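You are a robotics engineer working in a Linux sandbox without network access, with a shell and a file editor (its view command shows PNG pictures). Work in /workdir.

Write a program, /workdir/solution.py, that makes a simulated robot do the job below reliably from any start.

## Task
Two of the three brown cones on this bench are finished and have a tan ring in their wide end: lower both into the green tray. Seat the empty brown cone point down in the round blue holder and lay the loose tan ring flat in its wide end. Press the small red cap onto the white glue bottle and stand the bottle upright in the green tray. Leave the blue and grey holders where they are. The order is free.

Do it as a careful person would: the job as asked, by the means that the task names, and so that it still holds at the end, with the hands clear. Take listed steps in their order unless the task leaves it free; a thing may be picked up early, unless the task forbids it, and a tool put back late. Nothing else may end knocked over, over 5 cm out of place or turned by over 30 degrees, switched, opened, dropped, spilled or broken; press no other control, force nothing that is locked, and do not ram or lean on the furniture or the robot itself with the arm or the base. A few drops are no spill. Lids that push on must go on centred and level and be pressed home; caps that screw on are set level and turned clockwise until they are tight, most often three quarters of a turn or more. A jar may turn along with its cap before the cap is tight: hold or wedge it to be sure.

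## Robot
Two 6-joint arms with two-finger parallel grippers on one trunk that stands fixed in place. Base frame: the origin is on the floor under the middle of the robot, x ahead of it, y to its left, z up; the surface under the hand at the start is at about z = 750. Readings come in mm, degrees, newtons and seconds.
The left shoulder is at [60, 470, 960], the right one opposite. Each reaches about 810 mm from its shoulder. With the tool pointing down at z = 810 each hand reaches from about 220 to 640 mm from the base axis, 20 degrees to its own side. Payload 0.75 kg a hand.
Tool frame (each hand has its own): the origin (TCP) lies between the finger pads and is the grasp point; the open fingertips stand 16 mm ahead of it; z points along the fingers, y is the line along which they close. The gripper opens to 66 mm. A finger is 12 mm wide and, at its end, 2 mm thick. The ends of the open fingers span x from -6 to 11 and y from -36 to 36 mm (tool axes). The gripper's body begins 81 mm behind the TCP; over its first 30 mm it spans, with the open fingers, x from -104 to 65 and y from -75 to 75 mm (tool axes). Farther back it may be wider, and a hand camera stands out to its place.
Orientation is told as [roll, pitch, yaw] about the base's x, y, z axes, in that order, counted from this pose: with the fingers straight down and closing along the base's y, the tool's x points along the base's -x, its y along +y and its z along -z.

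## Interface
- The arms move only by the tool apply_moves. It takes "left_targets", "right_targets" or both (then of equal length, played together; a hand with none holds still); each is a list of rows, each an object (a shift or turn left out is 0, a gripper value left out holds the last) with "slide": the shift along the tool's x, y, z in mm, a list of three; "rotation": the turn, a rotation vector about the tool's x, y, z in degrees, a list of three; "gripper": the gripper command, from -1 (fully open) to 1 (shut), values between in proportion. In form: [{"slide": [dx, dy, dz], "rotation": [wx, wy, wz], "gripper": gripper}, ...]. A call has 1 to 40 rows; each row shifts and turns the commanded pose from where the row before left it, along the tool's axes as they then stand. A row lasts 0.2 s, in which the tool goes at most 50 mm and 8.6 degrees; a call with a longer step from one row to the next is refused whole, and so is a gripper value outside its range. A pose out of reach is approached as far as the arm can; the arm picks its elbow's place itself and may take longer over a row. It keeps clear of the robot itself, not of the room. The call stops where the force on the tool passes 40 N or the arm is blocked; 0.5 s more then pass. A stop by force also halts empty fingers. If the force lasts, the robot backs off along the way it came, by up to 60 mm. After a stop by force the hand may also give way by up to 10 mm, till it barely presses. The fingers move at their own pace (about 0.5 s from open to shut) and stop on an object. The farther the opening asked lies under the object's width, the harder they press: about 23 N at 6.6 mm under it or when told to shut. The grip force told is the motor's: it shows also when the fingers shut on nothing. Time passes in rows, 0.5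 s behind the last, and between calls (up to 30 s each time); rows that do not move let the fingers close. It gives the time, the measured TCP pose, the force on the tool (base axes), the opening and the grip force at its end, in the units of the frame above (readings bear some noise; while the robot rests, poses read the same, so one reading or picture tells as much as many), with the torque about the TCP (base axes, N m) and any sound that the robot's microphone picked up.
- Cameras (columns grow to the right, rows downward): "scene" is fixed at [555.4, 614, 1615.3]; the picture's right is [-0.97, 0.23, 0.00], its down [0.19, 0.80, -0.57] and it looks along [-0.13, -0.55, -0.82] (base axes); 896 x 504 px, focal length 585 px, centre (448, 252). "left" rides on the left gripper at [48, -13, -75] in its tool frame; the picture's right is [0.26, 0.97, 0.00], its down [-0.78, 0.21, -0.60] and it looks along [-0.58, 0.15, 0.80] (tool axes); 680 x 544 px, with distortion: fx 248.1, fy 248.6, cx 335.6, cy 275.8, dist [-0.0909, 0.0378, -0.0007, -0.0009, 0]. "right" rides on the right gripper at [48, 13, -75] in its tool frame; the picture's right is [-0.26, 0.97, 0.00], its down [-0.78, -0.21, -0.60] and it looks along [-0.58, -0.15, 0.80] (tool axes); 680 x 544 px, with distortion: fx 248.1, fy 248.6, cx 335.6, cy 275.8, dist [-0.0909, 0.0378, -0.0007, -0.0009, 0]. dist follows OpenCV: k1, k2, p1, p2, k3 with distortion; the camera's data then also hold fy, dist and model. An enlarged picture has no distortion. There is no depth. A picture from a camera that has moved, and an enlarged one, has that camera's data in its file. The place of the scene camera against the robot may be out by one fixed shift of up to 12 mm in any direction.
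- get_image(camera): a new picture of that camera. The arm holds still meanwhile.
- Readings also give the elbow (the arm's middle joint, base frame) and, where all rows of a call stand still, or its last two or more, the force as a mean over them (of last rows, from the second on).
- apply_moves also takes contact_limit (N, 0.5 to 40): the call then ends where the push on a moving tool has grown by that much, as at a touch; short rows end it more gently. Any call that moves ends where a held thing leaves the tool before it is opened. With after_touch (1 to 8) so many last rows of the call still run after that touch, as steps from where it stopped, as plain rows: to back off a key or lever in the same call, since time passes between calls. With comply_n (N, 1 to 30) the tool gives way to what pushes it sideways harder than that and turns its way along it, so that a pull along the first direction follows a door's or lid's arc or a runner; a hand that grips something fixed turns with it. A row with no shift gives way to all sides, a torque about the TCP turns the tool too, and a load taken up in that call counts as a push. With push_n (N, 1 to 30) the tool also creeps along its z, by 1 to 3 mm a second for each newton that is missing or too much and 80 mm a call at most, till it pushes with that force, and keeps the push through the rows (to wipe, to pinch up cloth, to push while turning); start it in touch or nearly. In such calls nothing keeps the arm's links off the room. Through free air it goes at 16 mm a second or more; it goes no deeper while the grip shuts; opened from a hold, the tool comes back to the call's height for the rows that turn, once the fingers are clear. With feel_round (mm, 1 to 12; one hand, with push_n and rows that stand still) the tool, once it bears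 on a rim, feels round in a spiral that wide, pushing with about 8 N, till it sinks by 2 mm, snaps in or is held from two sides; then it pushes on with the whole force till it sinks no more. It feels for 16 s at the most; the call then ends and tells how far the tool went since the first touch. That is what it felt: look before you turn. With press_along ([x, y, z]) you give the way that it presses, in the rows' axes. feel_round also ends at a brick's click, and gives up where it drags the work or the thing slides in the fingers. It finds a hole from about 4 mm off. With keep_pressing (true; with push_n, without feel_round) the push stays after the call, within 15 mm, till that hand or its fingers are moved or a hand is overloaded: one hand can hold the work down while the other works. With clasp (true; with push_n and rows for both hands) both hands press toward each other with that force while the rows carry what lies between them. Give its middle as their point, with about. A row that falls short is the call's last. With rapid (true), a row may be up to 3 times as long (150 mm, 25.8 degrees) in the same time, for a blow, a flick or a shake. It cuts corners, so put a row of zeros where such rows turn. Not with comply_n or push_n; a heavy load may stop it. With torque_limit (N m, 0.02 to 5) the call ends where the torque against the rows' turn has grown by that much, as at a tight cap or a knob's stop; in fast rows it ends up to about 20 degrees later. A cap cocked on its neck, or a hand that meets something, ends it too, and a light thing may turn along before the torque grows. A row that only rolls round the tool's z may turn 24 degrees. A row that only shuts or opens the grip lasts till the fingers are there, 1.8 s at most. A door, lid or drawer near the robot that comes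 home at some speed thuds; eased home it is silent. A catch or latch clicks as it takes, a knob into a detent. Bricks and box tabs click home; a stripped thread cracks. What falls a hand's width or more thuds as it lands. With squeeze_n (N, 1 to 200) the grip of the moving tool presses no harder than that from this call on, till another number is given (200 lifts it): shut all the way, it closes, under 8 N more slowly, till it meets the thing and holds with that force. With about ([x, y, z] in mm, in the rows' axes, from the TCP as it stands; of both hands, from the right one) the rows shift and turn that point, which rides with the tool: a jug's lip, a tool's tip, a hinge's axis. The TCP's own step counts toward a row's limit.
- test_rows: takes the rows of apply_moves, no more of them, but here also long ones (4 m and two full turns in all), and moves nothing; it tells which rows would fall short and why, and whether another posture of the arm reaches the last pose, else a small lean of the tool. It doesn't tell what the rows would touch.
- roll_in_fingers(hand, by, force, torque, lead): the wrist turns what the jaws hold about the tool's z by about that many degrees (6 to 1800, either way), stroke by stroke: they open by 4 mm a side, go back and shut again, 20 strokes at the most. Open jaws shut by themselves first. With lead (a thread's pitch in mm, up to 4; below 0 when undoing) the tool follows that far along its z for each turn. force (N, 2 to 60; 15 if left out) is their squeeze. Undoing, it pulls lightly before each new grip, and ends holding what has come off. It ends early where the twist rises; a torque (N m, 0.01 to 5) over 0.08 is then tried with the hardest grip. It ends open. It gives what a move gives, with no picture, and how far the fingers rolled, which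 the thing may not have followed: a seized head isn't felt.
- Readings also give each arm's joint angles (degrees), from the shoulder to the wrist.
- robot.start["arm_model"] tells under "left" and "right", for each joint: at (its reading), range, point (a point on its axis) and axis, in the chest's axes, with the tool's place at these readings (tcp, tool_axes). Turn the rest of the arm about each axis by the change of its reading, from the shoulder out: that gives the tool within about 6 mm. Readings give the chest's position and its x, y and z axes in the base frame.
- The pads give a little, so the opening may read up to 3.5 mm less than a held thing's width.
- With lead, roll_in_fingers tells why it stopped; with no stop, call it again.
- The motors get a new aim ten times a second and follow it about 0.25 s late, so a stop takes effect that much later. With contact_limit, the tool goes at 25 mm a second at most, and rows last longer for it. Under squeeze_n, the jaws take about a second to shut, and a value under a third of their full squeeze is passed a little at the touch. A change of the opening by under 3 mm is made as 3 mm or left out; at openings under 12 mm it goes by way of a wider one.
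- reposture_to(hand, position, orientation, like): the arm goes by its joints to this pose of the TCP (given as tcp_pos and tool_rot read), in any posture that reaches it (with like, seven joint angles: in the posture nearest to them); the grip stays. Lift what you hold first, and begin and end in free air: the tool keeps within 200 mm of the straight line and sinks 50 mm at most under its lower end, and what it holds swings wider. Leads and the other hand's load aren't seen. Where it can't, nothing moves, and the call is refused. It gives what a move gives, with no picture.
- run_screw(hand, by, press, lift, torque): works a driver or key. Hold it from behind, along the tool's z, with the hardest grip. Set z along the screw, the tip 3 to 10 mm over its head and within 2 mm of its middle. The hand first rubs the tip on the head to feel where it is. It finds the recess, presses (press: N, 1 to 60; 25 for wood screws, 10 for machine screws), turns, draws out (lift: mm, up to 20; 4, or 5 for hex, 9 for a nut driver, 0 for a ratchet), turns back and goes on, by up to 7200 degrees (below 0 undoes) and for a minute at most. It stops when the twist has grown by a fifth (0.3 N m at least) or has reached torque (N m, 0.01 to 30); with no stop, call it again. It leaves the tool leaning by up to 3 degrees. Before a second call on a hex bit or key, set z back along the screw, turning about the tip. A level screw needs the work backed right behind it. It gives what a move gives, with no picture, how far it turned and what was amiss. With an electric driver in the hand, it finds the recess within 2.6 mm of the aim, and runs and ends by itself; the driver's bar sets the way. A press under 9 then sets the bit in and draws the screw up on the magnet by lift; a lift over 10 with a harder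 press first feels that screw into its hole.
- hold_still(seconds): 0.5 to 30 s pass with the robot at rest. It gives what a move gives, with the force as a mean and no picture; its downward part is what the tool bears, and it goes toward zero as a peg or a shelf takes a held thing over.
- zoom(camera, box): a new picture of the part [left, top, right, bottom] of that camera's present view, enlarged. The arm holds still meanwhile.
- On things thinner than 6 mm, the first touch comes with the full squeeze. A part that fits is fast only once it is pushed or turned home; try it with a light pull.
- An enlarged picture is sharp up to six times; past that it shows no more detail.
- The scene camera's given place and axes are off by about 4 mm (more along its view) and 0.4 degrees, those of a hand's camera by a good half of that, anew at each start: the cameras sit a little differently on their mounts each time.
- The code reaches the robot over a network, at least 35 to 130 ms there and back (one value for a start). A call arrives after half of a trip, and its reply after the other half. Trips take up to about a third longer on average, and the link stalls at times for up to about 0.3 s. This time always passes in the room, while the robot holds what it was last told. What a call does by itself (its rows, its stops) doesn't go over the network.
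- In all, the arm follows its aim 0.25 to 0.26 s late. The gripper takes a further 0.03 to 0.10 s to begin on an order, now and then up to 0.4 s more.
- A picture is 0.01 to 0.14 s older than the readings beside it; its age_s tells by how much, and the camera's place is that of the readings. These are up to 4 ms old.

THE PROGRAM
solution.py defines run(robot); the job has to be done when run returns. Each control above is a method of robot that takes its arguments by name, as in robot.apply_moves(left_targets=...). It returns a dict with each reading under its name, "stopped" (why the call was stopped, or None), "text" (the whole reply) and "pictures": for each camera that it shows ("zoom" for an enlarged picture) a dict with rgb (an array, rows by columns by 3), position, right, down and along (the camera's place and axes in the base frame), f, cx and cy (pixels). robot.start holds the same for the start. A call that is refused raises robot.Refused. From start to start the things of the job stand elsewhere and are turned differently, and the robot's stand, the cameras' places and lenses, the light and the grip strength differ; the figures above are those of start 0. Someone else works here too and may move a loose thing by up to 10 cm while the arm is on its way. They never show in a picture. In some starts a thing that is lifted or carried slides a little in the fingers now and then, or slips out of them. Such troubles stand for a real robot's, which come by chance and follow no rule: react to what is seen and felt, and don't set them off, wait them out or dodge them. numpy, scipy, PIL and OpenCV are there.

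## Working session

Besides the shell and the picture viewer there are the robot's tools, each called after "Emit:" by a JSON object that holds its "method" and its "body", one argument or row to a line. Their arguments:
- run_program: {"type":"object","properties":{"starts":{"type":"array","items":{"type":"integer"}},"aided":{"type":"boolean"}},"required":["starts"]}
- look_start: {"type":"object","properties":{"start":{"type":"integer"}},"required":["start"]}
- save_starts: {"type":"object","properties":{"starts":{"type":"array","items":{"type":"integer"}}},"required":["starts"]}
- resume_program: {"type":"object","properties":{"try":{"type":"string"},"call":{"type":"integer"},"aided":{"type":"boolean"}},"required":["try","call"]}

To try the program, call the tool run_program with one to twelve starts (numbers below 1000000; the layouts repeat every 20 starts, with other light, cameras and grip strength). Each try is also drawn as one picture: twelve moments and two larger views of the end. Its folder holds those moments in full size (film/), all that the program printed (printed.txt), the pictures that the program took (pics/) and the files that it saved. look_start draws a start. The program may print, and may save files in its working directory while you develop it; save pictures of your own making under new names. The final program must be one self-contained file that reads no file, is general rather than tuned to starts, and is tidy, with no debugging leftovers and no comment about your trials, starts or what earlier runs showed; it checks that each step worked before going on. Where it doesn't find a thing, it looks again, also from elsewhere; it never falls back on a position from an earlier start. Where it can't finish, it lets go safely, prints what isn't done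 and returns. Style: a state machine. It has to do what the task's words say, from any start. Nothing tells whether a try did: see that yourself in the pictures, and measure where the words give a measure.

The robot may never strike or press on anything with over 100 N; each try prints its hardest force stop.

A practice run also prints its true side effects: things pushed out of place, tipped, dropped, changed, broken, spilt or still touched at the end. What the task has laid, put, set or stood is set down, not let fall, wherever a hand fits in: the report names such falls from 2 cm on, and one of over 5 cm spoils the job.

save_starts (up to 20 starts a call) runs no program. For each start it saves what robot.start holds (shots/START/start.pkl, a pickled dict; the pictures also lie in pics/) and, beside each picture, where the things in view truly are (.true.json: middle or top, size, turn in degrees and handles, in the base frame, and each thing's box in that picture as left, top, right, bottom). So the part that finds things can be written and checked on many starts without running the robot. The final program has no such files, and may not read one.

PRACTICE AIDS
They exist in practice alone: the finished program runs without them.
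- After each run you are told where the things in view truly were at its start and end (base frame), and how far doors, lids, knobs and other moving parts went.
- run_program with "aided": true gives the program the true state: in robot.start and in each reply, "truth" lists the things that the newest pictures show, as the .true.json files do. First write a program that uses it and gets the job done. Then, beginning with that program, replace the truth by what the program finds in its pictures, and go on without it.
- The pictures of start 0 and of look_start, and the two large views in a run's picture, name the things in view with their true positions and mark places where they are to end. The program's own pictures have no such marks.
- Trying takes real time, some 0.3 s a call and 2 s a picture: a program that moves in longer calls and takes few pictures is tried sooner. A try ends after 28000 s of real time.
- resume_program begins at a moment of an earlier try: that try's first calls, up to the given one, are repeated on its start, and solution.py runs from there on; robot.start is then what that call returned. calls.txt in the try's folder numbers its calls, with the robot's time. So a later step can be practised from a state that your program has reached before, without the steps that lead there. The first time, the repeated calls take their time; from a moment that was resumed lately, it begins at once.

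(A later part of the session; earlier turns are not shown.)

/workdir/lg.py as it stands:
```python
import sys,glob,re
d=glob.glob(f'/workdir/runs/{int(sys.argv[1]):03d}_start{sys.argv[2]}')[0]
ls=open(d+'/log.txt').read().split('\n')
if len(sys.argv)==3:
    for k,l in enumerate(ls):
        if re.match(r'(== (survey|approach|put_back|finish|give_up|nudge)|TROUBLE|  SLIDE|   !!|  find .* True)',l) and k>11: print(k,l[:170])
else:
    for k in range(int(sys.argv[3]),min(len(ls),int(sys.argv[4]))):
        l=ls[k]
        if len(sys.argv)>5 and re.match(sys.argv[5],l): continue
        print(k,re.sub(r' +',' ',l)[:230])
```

Emit:
{"method": "run_program", "body": {
  "starts": [115,1441,1446,1452,1467,1473,1483,1490,1504,1511,1528,1545]
}}

```text
start 115: the program ran to its end; ended at 320 s after 184 calls; force stops 0; side effects: none; picture: runs/041_start115/film.png
truly, at the start (base frame, mm): finished cone middle [405.0, 49.0, 804.0], turned -90.0 degrees; green packing tray middle [620.0, -101.0, 775.0], turned -90.0 degrees; finished cone middle [450.0, -291.0, 804.0], turned -90.0 degrees; brown cone middle [561.0, 96.0, 799.0], turned -24.0 degrees; blue cone holder top [405.0, 49.0, 755.0], turned -90.0 degrees; tan ring middle [523.0, 227.0, 758.0], turned -167.0 degrees; glue bottle middle [393.0, -68.0, 804.0], turned 17.0 degrees; green packing tray top [620.0, -101.0, 754.0], turned -90.0 degrees; glue bottle cap middle [400.0, -130.0, 767.0], turned -90.0 degrees; cone holder middle [405.0, 49.0, 776.0], turned -90.0 degrees; cone holder middle [450.0, -291.0, 776.0], turned -90.0 degrees
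truly, at the end (base frame, mm): finished cone middle [577.0, -44.0, 772.0], turned 58.0 degrees; green packing tray middle [620.0, -101.0, 775.0], turned -90.0 degrees; finished cone middle [600.0, -126.0, 772.0], turned -180.0 degrees; brown cone middle [405.0, 48.0, 804.0], turned -30.0 degrees; blue cone holder top [405.0, 48.0, 755.0], turned -90.0 degrees; tan ring middle [406.0, 49.0, 845.0], turned -150.0 degrees; glue bottle middle [520.0, -182.0, 808.0], turned 7.0 degrees; green packing tray top [620.0, -101.0, 754.0], turned -90.0 degrees; cone holder middle [450.0, -291.0, 776.0], turned -90.0 degrees; glue bottle cap middle [520.0, -182.0, 849.0], turned -122.0 degrees; cone holder middle [405.0, 48.0, 776.0], turned -90.0 degrees
The job is done.

start 1441: the program ran to its end; ended at 117 s after 62 calls; force stops 0; side effects: none; picture: runs/041_start1441/film.png
truly, at the start (base frame, mm): finished cone middle [355.0, 148.0, 804.0], turned -90.0 degrees; green packing tray middle [570.0, -2.0, 775.0], turned -90.0 degrees; finished cone middle [400.0, -192.0, 804.0], turned -90.0 degrees; brown cone middle [610.0, 248.0, 799.0], turned 164.0 degrees; blue cone holder top [355.0, 148.0, 755.0], turned -90.0 degrees; tan ring middle [399.0, 305.0, 758.0], turned -82.0 degrees; glue bottle middle [335.0, -43.0, 804.0], turned 91.0 degrees; green packing tray top [570.0, -2.0, 754.0], turned -90.0 degrees; cone holder middle [400.0, -192.0, 776.0], turned -90.0 degrees; glue bottle cap middle [350.0, 70.0, 767.0], turned -90.0 degrees; cone holder middle [355.0, 148.0, 776.0], turned -90.0 degrees; marker pen middle [650.0, -252.0, 759.0], turned -90.0 degrees
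truly, at the end (base frame, mm): finished cone middle [546.0, 23.0, 772.0], turned 14.0 degrees; green packing tray middle [570.0, -2.0, 775.0], turned -90.0 degrees; finished cone middle [400.0, -192.0, 804.0], turned -90.0 degrees; brown cone middle [610.0, 248.0, 799.0], turned 164.0 degrees; blue cone holder top [355.0, 148.0, 755.0], turned -90.0 degrees; tan ring middle [399.0, 305.0, 758.0], turned -82.0 degrees; glue bottle middle [335.0, -43.0, 804.0], turned 91.0 degrees; green packing tray top [570.0, -2.0, 754.0], turned -90.0 degrees; cone holder middle [355.0, 148.0, 776.0], turned -90.0 degrees; cone holder middle [400.0, -192.0, 776.0], turned -90.0 degrees; glue bottle cap middle [350.0, 70.0, 767.0], turned -90.0 degrees
lower: the tray has moved
Not done: a finished cone is not in the tray; the cap is not pressed onto the bottle; the bottle does not stand in the tray; the empty cone is not seated in the blue holder; the ring does not lie flat in its cone

start 1446: the program ran to its end; ended at 163 s after 84 calls; force stops 0; side effects: none; picture: runs/041_start1446/film.png
truly, at the start (base frame, mm): finished cone middle [405.0, 82.0, 804.0], turned -90.0 degrees; green packing tray middle [620.0, -53.0, 775.0], turned 93.0 degrees; finished cone middle [450.0, -258.0, 804.0], turned -90.0 degrees; brown cone middle [623.0, 177.0, 799.0], turned -112.0 degrees; blue cone holder top [405.0, 82.0, 755.0], turned -90.0 degrees; tan ring middle [422.0, 302.0, 758.0], turned 133.0 degrees; glue bottle middle [384.0, -118.0, 804.0], turned -94.0 degrees; green packing tray top [620.0, -53.0, 754.0], turned 93.0 degrees; cone holder middle [405.0, 82.0, 776.0], turned -90.0 degrees; glue bottle cap middle [400.0, -180.0, 767.0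], turned -90.0 degrees; cone holder middle [450.0, -258.0, 776.0], turned -90.0 degrees
truly, at the end (base frame, mm): finished cone middle [572.0, -16.0, 772.0], turned 64.0 degrees; green packing tray middle [620.0, -53.0, 775.0], turned 93.0 degrees; finished cone middle [450.0, -258.0, 804.0], turned -90.0 degrees; brown cone middle [623.0, 177.0, 799.0], turned -112.0 degrees; blue cone holder top [405.0, 82.0, 755.0], turned -90.0 degrees; tan ring middle [422.0, 302.0, 758.0], turned 133.0 degrees; glue bottle middle [384.0, -118.0, 804.0], turned -94.0 degrees; green packing tray top [620.0, -53.0, 754.0], turned 93.0 degrees; glue bottle cap middle [400.0, -180.0, 767.0], turned -90.0 degrees; cone holder middle [405.0, 82.0, 776.0], turned -90.0 degrees; cone holder middle [450.0, -258.0, 776.0], turned -90.0 degrees
lower: the tray is gone
Not done: a finished cone is not in the tray; the cap is not pressed onto the bottle; the bottle does not stand in the tray; the empty cone is not seated in the blue holder; the ring does not lie flat in its cone

start 1452: the program ran to its end; ended at 109 s after 54 calls; force stops 0; side effects: none; picture: runs/041_start1452/film.png
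truly, at the start (base frame, mm): finished cone middle [355.0, 168.0, 804.0], turned -90.0 degrees; green packing tray middle [570.0, 18.0, 775.0], turned -90.0 degrees; finished cone middle [400.0, -172.0, 804.0], turned -90.0 degrees; brown cone middle [635.0, 237.0, 799.0], turned 94.0 degrees; blue cone holder top [355.0, 168.0, 755.0], turned -90.0 degrees; tan ring middle [349.0, 270.0, 758.0], turned 103.0 degrees; glue bottle middle [341.0, -2.0, 804.0], turned -112.0 degrees; green packing tray top [570.0, 18.0, 754.0], turned -90.0 degrees; glue bottle cap middle [350.0, 70.0, 767.0], turned -90.0 degrees; cone holder middle [400.0, -172.0, 776.0], turned -90.0 degrees; cone holder middle [355.0, 168.0, 776.0], turned -90.0 degrees
truly, at the end (base frame, mm): finished cone middle [549.0, 42.0, 772.0], turned 28.0 degrees; green packing tray middle [570.0, 18.0, 775.0], turned -90.0 degrees; finished cone middle [400.0, -172.0, 804.0], turned -90.0 degrees; brown cone middle [635.0, 237.0, 799.0], turned 94.0 degrees; blue cone holder top [356.0, 168.0, 755.0], turned -90.0 degrees; tan ring middle [349.0, 270.0, 758.0], turned 103.0 degrees; glue bottle middle [341.0, -2.0, 804.0], turned -112.0 degrees; green packing tray top [570.0, 18.0, 754.0], turned -90.0 degrees; cone holder middle [356.0, 168.0, 776.0], turned -90.0 degrees; cone holder middle [400.0, -172.0, 776.0], turned -90.0 degrees; glue bottle cap middle [350.0, 70.0, 767.0], turned -90.0 degrees
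lower: the tray has moved
Not done: a finished cone is not in the tray; the cap is not pressed onto the bottle; the bottle does not stand in the tray; the empty cone is not seated in the blue holder; the ring does not lie flat in its cone

start 1467: the program ran to its end; ended at 148 s after 80 calls; force stops 0; side effects: none; picture: runs/041_start1467/film.png
truly, at the start (base frame, mm): finished cone middle [405.0, 23.0, 804.0], turned -90.0 degrees; green packing tray middle [620.0, -127.0, 775.0], turned -90.0 degrees; finished cone middle [450.0, -317.0, 804.0], turned -90.0 degrees; brown cone middle [598.0, 111.0, 799.0], turned 98.0 degrees; blue cone holder top [405.0, 23.0, 755.0], turned -90.0 degrees; tan ring middle [481.0, 235.0, 758.0], turned -14.0 degrees; glue bottle middle [424.0, -154.0, 804.0], turned -108.0 degrees; green packing tray top [620.0, -127.0, 754.0], turned -90.0 degrees; cone holder middle [405.0, 23.0, 776.0], turned -90.0 degrees; glue bottle cap middle [400.0, -80.0, 767.0], turned -90.0 degrees; cone holder middle [450.0, -317.0, 776.0], turned -90.0 degrees
truly, at the end (base frame, mm): finished cone middle [597.0, -92.0, 772.0], turned 46.0 degrees; green packing tray middle [620.0, -127.0, 775.0], turned -90.0 degrees; finished cone middle [600.0, -171.0, 772.0], turned 180.0 degrees; brown cone middle [598.0, 111.0, 799.0], turned 98.0 degrees; blue cone holder top [405.0, 22.0, 755.0], turned -90.0 degrees; tan ring middle [481.0, 235.0, 758.0], turned -14.0 degrees; glue bottle middle [424.0, -154.0, 804.0], turned -108.0 degrees; green packing tray top [620.0, -127.0, 754.0], turned -90.0 degrees; glue bottle cap middle [400.0, -80.0, 767.0], turned -90.0 degrees; cone holder middle [449.0,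 -317.0, 776.0], turned -90.0 degrees; cone holder middle [405.0, 22.0, 776.0], turned -90.0 degrees
lower: the tray has moved
Not done: the cap is not pressed onto the bottle; the bottle does not stand in the tray; the empty cone is not seated in the blue holder; the ring does not lie flat in its cone

start 1473: the program ran to its end; ended at 164 s after 89 calls; force stops 0; side effects: none; picture: runs/041_start1473/film.png
truly, at the start (base frame, mm): finished cone middle [405.0, -9.0, 804.0], turned -90.0 degrees; green packing tray middle [667.0, -147.0, 775.0], turned -86.0 degrees; finished cone middle [450.0, -349.0, 804.0], turned -90.0 degrees; brown cone middle [525.0, 48.0, 799.0], turned 14.0 degrees; blue cone holder top [405.0, -9.0, 755.0], turned -90.0 degrees; tan ring middle [390.0, 196.0, 758.0], turned 135.0 degrees; glue bottle middle [425.0, -248.0, 804.0], turned 137.0 degrees; green packing tray top [667.0, -147.0, 754.0], turned -86.0 degrees; cone holder middle [405.0, -9.0, 776.0], turned -90.0 degrees; glue bottle cap middle [400.0, -80.0, 767.0], turned -90.0 degrees; cone holder middle [450.0, -349.0, 776.0], turned -90.0 degrees
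truly, at the end (base frame, mm): finished cone middle [637.0, -119.0, 772.0], turned -77.0 degrees; green packing tray middle [667.0, -147.0, 775.0], turned -86.0 degrees; finished cone middle [648.0, -194.0, 772.0], turned 171.0 degrees; brown cone middle [525.0, 48.0, 799.0], turned 14.0 degrees; blue cone holder top [404.0, -10.0, 755.0], turned -90.0 degrees; tan ring middle [390.0, 196.0, 758.0], turned 135.0 degrees; glue bottle middle [425.0, -248.0, 804.0], turned 137.0 degrees; green packing tray top [667.0, -147.0, 754.0], turned -86.0 degrees; glue bottle cap middle [400.0, -80.0, 767.0], turned -90.0 degrees; cone holder middle [450.0, -349.0, 776.0], turned -90.0 degrees; cone holder middle [404.0, -10.0, 776.0], turned -90.0 degrees
lower: the tray has moved
Not done: the cap is not pressed onto the bottle; the bottle does not stand in the tray; the empty cone is not seated in the blue holder; the ring does not lie flat in its cone

start 1483: the program ran to its end; ended at 212 s after 124 calls; force stops 0; side effects: none; picture: runs/041_start1483/film.png
truly, at the start (base frame, mm): finished cone middle [405.0, 16.0, 804.0], turned -90.0 degrees; green packing tray middle [620.0, -134.0, 775.0], turned -90.0 degrees; finished cone middle [450.0, -324.0, 804.0], turned -90.0 degrees; brown cone middle [497.0, 139.0, 799.0], turned -68.0 degrees; blue cone holder top [405.0, 16.0, 755.0], turned -90.0 degrees; tan ring middle [384.0, 232.0, 758.0], turned 37.0 degrees; glue bottle middle [400.0, -219.0, 804.0], turned -179.0 degrees; green packing tray top [620.0, -134.0, 754.0], turned -90.0 degrees; cone holder middle [450.0, -324.0, 776.0], turned -90.0 degrees; glue bottle cap middle [400.0, -80.0, 767.0], turned -90.0 degrees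; cone holder middle [405.0, 16.0, 776.0], turned -90.0 degrees
truly, at the end (base frame, mm): finished cone middle [596.0, -106.0, 772.0], turned 39.0 degrees; green packing tray middle [620.0, -134.0, 775.0], turned -90.0 degrees; finished cone middle [600.0, -181.0, 772.0], turned 180.0 degrees; brown cone middle [497.0, 139.0, 799.0], turned -68.0 degrees; blue cone holder top [405.0, 15.0, 755.0], turned -90.0 degrees; tan ring middle [384.0, 232.0, 758.0], turned 37.0 degrees; glue bottle middle [397.0, -222.0, 804.0], turned -180.0 degrees; green packing tray top [620.0, -134.0, 754.0], turned -90.0 degrees; glue bottle cap middle [397.0, -222.0, 845.0], turned -110.0 degrees; cone holder middle [450.0, -324.0, 776.0], turned -90.0 degrees; cone holder middle [405.0, 15.0, 776.0], turned -90.0 degrees
lower: the bottle has moved
lower: the cap has slid in the fingers
Not done: the bottle does not stand in the tray; the empty cone is not seated in the blue holder; the ring does not lie flat in its cone

start 1490: the program ran to its end; ended at 211 s after 118 calls; force stops 0; side effects: none; picture: runs/041_start1490/film.png
truly, at the start (base frame, mm): finished cone middle [355.0, 164.0, 804.0], turned -90.0 degrees; green packing tray middle [570.0, 14.0, 775.0], turned -90.0 degrees; finished cone middle [400.0, -176.0, 804.0], turned -90.0 degrees; brown cone middle [598.0, 223.0, 799.0], turned 106.0 degrees; blue cone holder top [355.0, 164.0, 755.0], turned -90.0 degrees; tan ring middle [425.0, 358.0, 758.0], turned 122.0 degrees; glue bottle middle [346.0, -66.0, 804.0], turned -73.0 degrees; green packing tray top [570.0, 14.0, 754.0], turned -90.0 degrees; cone holder middle [400.0, -176.0, 776.0], turned -90.0 degrees;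 cone holder middle [355.0, 164.0, 776.0], turned -90.0 degrees; glue bottle cap middle [350.0, 70.0, 767.0], turned -90.0 degrees; marker pen middle [650.0, -236.0, 759.0], turned -90.0 degrees
truly, at the end (base frame, mm): finished cone middle [548.0, 30.0, 772.0], turned 28.0 degrees; green packing tray middle [570.0, 14.0, 775.0], turned -90.0 degrees; finished cone middle [510.0, -27.0, 772.0], turned 149.0 degrees; brown cone middle [598.0, 223.0, 799.0], turned 106.0 degrees; blue cone holder top [354.0, 164.0, 755.0], turned -90.0 degrees; tan ring middle [425.0, 358.0, 758.0], turned 122.0 degrees; glue bottle middle [347.0, -66.0, 804.0], turned -73.0 degrees; green packing tray top [570.0, 14.0, 754.0], turned -90.0 degrees; glue bottle cap middle [347.0, -66.0, 845.0], turned -97.0 degrees; cone holder middle [354.0, 164.0, 776.0], turned -90.0 degrees; cone holder middle [399.0, -176.0, 776.0], turned -90.0 degrees
truly, parts that move: drill quill slides from 0 (shut) to 46 (open) mm: -0 at the start, -0 to -0 on the way, -0 at the end; drill chuck turns from 0 (shut) to 360 (open) degrees: 0 at the start, 0 to 0 on the way, 0 at the end
lower: the bottle has moved
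Not done: the bottle does not stand in the tray; the empty cone is not seated in the blue holder; the ring does not lie flat in its cone

start 1504: the program ran to its end; ended at 157 s after 84 calls; force stops 0; side effects: none; picture: runs/041_start1504/film.png
truly, at the start (base frame, mm): finished cone middle [405.0, -87.0, 804.0], turned -90.0 degrees; green packing tray middle [649.0, -215.0, 775.0], turned 178.0 degrees; finished cone middle [450.0, -427.0, 804.0], turned -90.0 degrees; brown cone middle [568.0, 49.0, 799.0], turned -82.0 degrees; blue cone holder top [405.0, -87.0, 755.0], turned -90.0 degrees; tan ring middle [421.0, 118.0, 758.0], turned -143.0 degrees; glue bottle middle [400.0, -315.0, 804.0], turned -90.0 degrees; green packing tray top [649.0, -215.0, 754.0], turned 178.0 degrees; cone holder middle [405.0, -87.0, 776.0], turned -90.0 degrees; glue bottle cap middle [400.0, -180.0, 767.0], turned -90.0 degrees; cone holder middle [450.0, -427.0, 776.0], turned -90.0 degrees
truly, at the end (base frame, mm): finished cone middle [630.0, -174.0, 772.0], turned 58.0 degrees; green packing tray middle [649.0, -215.0, 775.0], turned 178.0 degrees; finished cone middle [450.0, -427.0, 804.0], turned -90.0 degrees; brown cone middle [404.0, -88.0, 804.0], turned -150.0 degrees; blue cone holder top [404.0, -88.0, 755.0], turned -90.0 degrees; tan ring middle [421.0, 118.0, 758.0], turned -143.0 degrees; glue bottle middle [400.0, -315.0, 804.0], turned -90.0 degrees; green packing tray top [649.0, -215.0, 754.0], turned 178.0 degrees; glue bottle cap middle [400.0, -180.0, 767.0], turned -90.0 degrees; cone holder middle [404.0, -88.0, 776.0], turned -90.0 degrees; cone holder middle [450.0, -427.0, 776.0], turned -90.0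 degrees
lower: the blue holder has moved
Not done: a finished cone is not in the tray; the cap is not pressed onto the bottle; the bottle does not stand in the tray; the ring does not lie flat in its cone

start 1511: the program ran to its end; ended at 180 s after 95 calls; force stops 0; side effects: none; picture: runs/041_start1511/film.png
truly, at the start (base frame, mm): finished cone middle [355.0, 147.0, 804.0], turned -90.0 degrees; green packing tray middle [570.0, -3.0, 775.0], turned -90.0 degrees; finished cone middle [400.0, -193.0, 804.0], turned -90.0 degrees; brown cone middle [543.0, 250.0, 799.0], turned -45.0 degrees; blue cone holder top [355.0, 147.0, 755.0], turned -90.0 degrees; tan ring middle [460.0, 373.0, 758.0], turned -15.0 degrees; glue bottle middle [329.0, -59.0, 804.0], turned -147.0 degrees; green packing tray top [570.0, -3.0, 754.0], turned -90.0 degrees; cone holder middle [400.0, -193.0, 776.0], turned -90.0 degrees; glue bottle cap middle [350.0, 70.0, 767.0], turned -90.0 degrees; cone holder middle [355.0, 147.0, 776.0], turned -90.0 degrees
truly, at the end (base frame, mm): finished cone middle [549.0, 15.0, 772.0], turned 28.0 degrees; green packing tray middle [570.0, -3.0, 775.0], turned -90.0 degrees; finished cone middle [400.0, -193.0, 804.0], turned -90.0 degrees; brown cone middle [355.0, 147.0, 804.0], turned -90.0 degrees; blue cone holder top [355.0, 147.0, 755.0], turned -90.0 degrees; tan ring middle [460.0, 373.0, 758.0], turned -15.0 degrees; glue bottle middle [329.0, -59.0, 804.0], turned -147.0 degrees; green packing tray top [570.0, -3.0, 754.0], turned -90.0 degrees; cone holder middle [355.0, 147.0, 776.0], turned -90.0 degrees; cone holder middle [400.0, -193.0, 776.0], turned -90.0 degrees; glue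 bottle cap middle [350.0, 70.0, 767.0], turned -90.0 degrees
lower: the cap has moved
carry: the blue holder has moved
Not done: a finished cone is not in the tray; the cap is not pressed onto the bottle; the bottle does not stand in the tray; the ring does not lie flat in its cone

start 1528: the program ran to its end; ended at 209 s after 114 calls; force stops 0; side effects: none; picture: runs/041_start1528/film.png
truly, at the start (base frame, mm): finished cone middle [405.0, 85.0, 804.0], turned -90.0 degrees; green packing tray middle [620.0, -65.0, 775.0], turned -90.0 degrees; finished cone middle [450.0, -255.0, 804.0], turned -90.0 degrees; brown cone middle [620.0, 152.0, 799.0], turned 131.0 degrees; blue cone holder top [405.0, 85.0, 755.0], turned -90.0 degrees; tan ring middle [496.0, 321.0, 758.0], turned 116.0 degrees; glue bottle middle [392.0, -78.0, 804.0], turned -3.0 degrees; green packing tray top [620.0, -65.0, 754.0], turned -90.0 degrees; cone holder middle [405.0, 85.0, 776.0], turned -90.0 degrees; glue bottle cap middle [400.0, 20.0, 767.0], turned -90.0 degrees; cone holder middle [450.0, -255.0, 776.0], turned -90.0 degrees
truly, at the end (base frame, mm): finished cone middle [575.0, -26.0, 772.0], turned 61.0 degrees; green packing tray middle [620.0, -65.0, 775.0], turned -90.0 degrees; finished cone middle [450.0, -255.0, 804.0], turned -90.0 degrees; brown cone middle [405.0, 85.0, 804.0], turned 89.0 degrees; blue cone holder top [405.0, 85.0, 755.0], turned -90.0 degrees; tan ring middle [405.0, 84.0, 845.0], turned 89.0 degrees; glue bottle middle [392.0, -78.0, 804.0], turned -3.0 degrees; green packing tray top [620.0, -65.0, 754.0], turned -90.0 degrees; cone holder middle [450.0, -255.0, 776.0], turned -90.0 degrees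; cone holder middle [405.0, 85.0, 776.0], turned -90.0 degrees; glue bottle cap middle [400.0, 20.0, 767.0], turned -90.0 degrees
lower: the blue holder has moved
Not done: a finished cone is not in the tray; the cap is not pressed onto the bottle; the bottle does not stand in the tray

start 1545: the program ran to its end; ended at 252 s after 145 calls; force stops 0; side effects: none; picture: runs/041_start1545/film.png
truly, at the start (base frame, mm): finished cone middle [405.0, 17.0, 804.0], turned -90.0 degrees; green packing tray middle [629.0, -96.0, 775.0], turned 91.0 degrees; finished cone middle [450.0, -323.0, 804.0], turned -90.0 degrees; brown cone middle [634.0, 114.0, 799.0], turned -46.0 degrees; blue cone holder top [405.0, 17.0, 755.0], turned -90.0 degrees; tan ring middle [444.0, 261.0, 758.0], turned 122.0 degrees; glue bottle middle [422.0, -131.0, 804.0], turned 122.0 degrees; green packing tray top [629.0, -96.0, 754.0], turned 91.0 degrees; cone holder middle [405.0, 17.0, 776.0], turned -90.0 degrees; glue bottle cap middle [400.0, -180.0, 767.0], turned -90.0 degrees; cone holder middle [450.0, -323.0, 776.0], turned -90.0 degrees
truly, at the end (base frame, mm): finished cone middle [594.0, -57.0, 772.0], turned 62.0 degrees; green packing tray middle [629.0, -96.0, 775.0], turned 91.0 degrees; finished cone middle [615.0, -135.0, 772.0], turned 166.0 degrees; brown cone middle [634.0, 114.0, 799.0], turned -46.0 degrees; blue cone holder top [405.0, 17.0, 755.0], turned -90.0 degrees; tan ring middle [444.0, 261.0, 758.0], turned 122.0 degrees; glue bottle middle [530.0, -156.0, 808.0], turned 105.0 degrees; green packing tray top [629.0, -96.0, 754.0], turned 91.0 degrees; cone holder middle [450.0, -323.0, 776.0], turned -90.0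 degrees; glue bottle cap middle [530.0, -156.0, 849.0], turned -134.0 degrees; cone holder middle [405.0, 17.0, 776.0], turned -90.0 degrees
lower: the tray has moved
Not done: the empty cone is not seated in the blue holder; the ring does not lie flat in its cone
```

```bash
cd /workdir; for s in 1446 1511; do n=$(grep -n FAULT runs/041_start$s/log.txt | cut -d: -f1); python lg.py 041 $s $((n-3)) $((n+42)) ' +errors' | cut -c1-200; echo; done
```

```text
44  look 8 scene 0.3s tray 1.0 0.85 | blue 0.7 0.97 | grey 0.6 0.94 | ring 0.4 0.97 | cap 1.0 1.00 | bott 1.0 0.88 | empt 1.0 1.00 | firs 0.4 0.94 | seco 0.7 0.84 
45 FAULT host shifted [ 72.4 -42.2 0. ]
46  way first cone right 16.4 [ 33. 56. 51. -32. 33. 133.]
47 == lower first cone call 27 t 58.3 real 79
48  SLIDE [-1. 1. 0.3] [1.1 0.4 2.4]
49  look 9 right 0.1s tray 0.1 0.01 | firs 0.9 0.84 
51  find tray False 0.2s
52  look 10 scene 0.4s tray 0.6 0.00 | blue 0.2 1.00 | grey 0.6 0.95 | ring 1.0 0.91 | cap 0.9 1.00 | empt 0.8 1.00 | firs 0.3 0.73 | seco 0.7 0.88 
53 TROUBLE the tray is gone
54 == recover first cone call 29 t 58.3 real 83
55  grip 0 -> 54.4 25.5
56 == put_back first cone call 30 t 60.0 real 84
57  move [396.7 83.3 879.2] calls 36..36 miss 1.0 [-0.6 0.6 0.5 0.2 0.1 -0.1] F [ 0.8 -0.2 -1.2]
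58  move [396.7 83.3 819.2] calls 37..38 miss 1.2 [ 0.7 -0.7 -0.6 -0. 0.2 -0.1] F [ 1. 0.2 -0.6]
59  grip 66.0 -> 66.0 0.1
60 == check first cone call 39 t 81.5 real 108
61  move [339.8 45.4 849.1] calls 40..40 miss 1.1 [ 0.6 -0.8 0.4 0.4 0.2 -0.3] F [ 0.3 -0.5 -2.1]
62  look 11 right 0.1s tray 0.0 0.00 | blue 0.8 0.98 | ring 1.0 0.78 | firs 0.7 0.91 
64  look 12 scene 0.2s tray 0.3 0.00 | blue 0.7 0.98 | ring 1.0 0.86 | bott 0.4 0.88 | empt 1.0 0.98 | firs 0.7 0.99 
65 == survey first cone call 42 t 84.5 real 113
66  find tray True 0.2s 0.85 [616.2 -47.8 774.9] 
67  look 13 scene 0.4s tray 1.0 0.85 | blue 0.8 0.99 | grey 0.6 0.95 | ring 1.0 0.91 | cap 1.0 1.00 | bott 1.0 0.82 | empt 1.0 1.00 | firs 0.7 1.00 | seco 0.7 0.85 MOVED ['tray']
68  find tray False 0.3s
69  look 14 scene 0.1s tray 1.0 0.82 | blue 0.8 0.99 | cap 1.0 1.00 | bott 1.0 0.88 | firs 0.5 0.99 | seco 0.4 0.93 
70  find tray False 0.1s
71  look 15 right 0.1s tray 0.7 0.98 | ring 0.2 0.78 | firs 0.1 1.00 | empt 0.5 1.00 
73  find tray False 0.0s
74 == choose first cone call 49 t 99.0 real 130
75  way first cone right 14.7 [ 76. 41. 95. 67. -41. -50.]
76 == approach first cone call 49 t 99.0 real 132
77  grip 66.0 -> 66.0 0.0
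78  look 16 right 0.1s tray 0.0 0.00 | blue 0.8 0.99 | ring 1.0 0.77 | firs 0.7 0.90 
80  move [370.9 69. 833.5] calls 55..56 miss 1.4 [-0.6 1. 0.6 0.2 0.1 0.2] F [ 1.8 5.9 -2.7]
81  look 17 right 0.2s tray 0.0 0.00 | blue 0.7 0.93 | ring 1.0 0.78 | firs 0.7 0.93 
83  move [397.6 84.4 819.8] calls 58..59 miss 1.3 [-0.6 0.5 1. 0.1 -0. -0. ] F [-0.9 1.5 0. ]
84  look 18 right 0.1s tray 0.0 0.00 | blue 0.6 0.88 | ring 1.0 0.78 | firs 0.7 0.92 
86 == grip first cone call 60 t 118.7 real 156
87  grip 0 -> 55.2 25.7

80  look 18 scene 0.1s tray 0.4 0.99 | blue 1.0 0.98 | ring 0.7 0.71 | cap 1.0 0.99 | bott 0.9 0.82 | empt 0.8 0.90 | firs 0.9 0.94 
81 FAULT host shifted [-3.1 97.9 0. ]
82  way empty cone left 1.2 [-16. 39. 90. -43. 102. 145.]
83 == lower empty cone call 58 t 115.4 real 154
84  SLIDE [-3.1 -0.8 0. ] [-3.2 3.1 -4.2]
85  find cap True 0.5s 0.78 [283.6 -52.1 755.8] 
86  look 19 left 0.9s blue 0.3 0.01 | grey 0.5 0.44 | cap 1.0 0.70 | bott 1.0 0.78 | empt 0.8 0.80 | seco 0.7 0.48 MOVED ['cap']
88 TROUBLE the cap has moved
89 == recover empty cone call 59 t 115.4 real 157
90  grip 0 -> 50.2 32.5
91 == carry empty cone call 60 t 117.3 real 159
92  look 20 left 0.3s blue 0.3 0.01 | grey 0.5 0.48 | cap 1.0 0.69 | bott 1.0 0.77 | empt 0.8 0.79 | seco 0.7 0.61 
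94  find blue holder True 0.1s 0.90 [354.3 154.1 775.1] 
95  look 21 scene 0.3s tray 0.3 0.99 | blue 1.0 1.00 | ring 0.9 0.73 | bott 0.3 0.83 | empt 0.9 0.97 | firs 0.5 0.96 MOVED ['blue holder']
96 TROUBLE the blue holder has moved
97 == recover empty cone call 62 t 117.3 real 162
98  grip 0 -> 50.2 31.8
99 == carry empty cone call 63 t 119.0 real 164
100  look 22 left 0.2s tray 0.1 0.79 | blue 0.8 0.94 | grey 0.5 0.43 | cap 1.0 0.70 | bott 1.0 0.75 | empt 0.8 0.79 | seco 0.7 0.64 
102  way empty cone left 1.1 [-23. 24. 125. 85. -64. -30.]
103 == lower empty cone call 69 t 136.4 real 186
104  find cap False 0.6s
105  look 23 left 1.2s tray 0.2 1.00 | blue 0.3 0.95 | grey 0.3 0.84 | cap 1.0 0.18 | bott 0.5 0.78 | empt 0.8 0.83 | firs 0.6 0.67 
107  move [354.6 160. 882.5] calls 71..71 miss 1.1 [ 0.6 0.8 0.4 0.4 -0.3 0.1] F [-2.4 0.5 -0.8]
108  move [354.6 160. 865.5] calls 72..76 miss 1.2 [-0.1 0.3 -1.1 0. 0. -0.1] F [ 0.9 0.8 -1.5]
109  find cap False 0.6s
110  look 24 left 0.9s tray 0.1 1.00 | blue 0.4 0.93 | grey 0.2 0.90 | cap 1.0 0.03 | bott 0.3 0.82 | empt 0.8 0.84 | firs 0.5 0.84 
112  move [354.5 160. 817.5] calls 78..78 miss 0.8 [-0. 0.7 -0.1 -0. 0.4 0. ] F [ 2.5 0.6 -2.7]
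113 == release empty cone call 78 t 150.9 real 211
114  grip 66.0 -> 66.0 0.0
115 == check empty cone call 79 t 152.2 real 213
116  move [360.2 230.1 845.7] calls 80..80 miss 1.9 [ 0.9 1.5 0.5 0. 0. -0.1] F [ 1.2 1.3 -2. ]
117  find cap False 0.4s
118  look 25 left 0.6s blue 0.9 0.90 | grey 0.2 0.77 | cap 0.6 0.15 | empt 0.7 0.88 | firs 0.3 0.55 
120  find cap True 0.0s 0.90 [348.8 76.6 766.8] 
121  look 26 scene 0.2s tray 0.4 1.00 | blue 0.8 1.00 | ring 1.0 0.74 | cap 1.0 1.00 | bott 0.7 0.82 | empt 0.7 0.97 | firs 0.8 0.96 MOVED ['cap']
122 == survey empty cone call 82 t 155.2 real 220
123  look 27 scene 0.1s tray 1.0 0.99 | blue 0.8 1.00 | grey 0.8 0.88 | ring 1.0 0.77 | cap 1.0 0.99 | bott 1.0 0.63 | empt 0.7 0.95 | firs 1.0 0.96 | seco 0.7 0.87 
```

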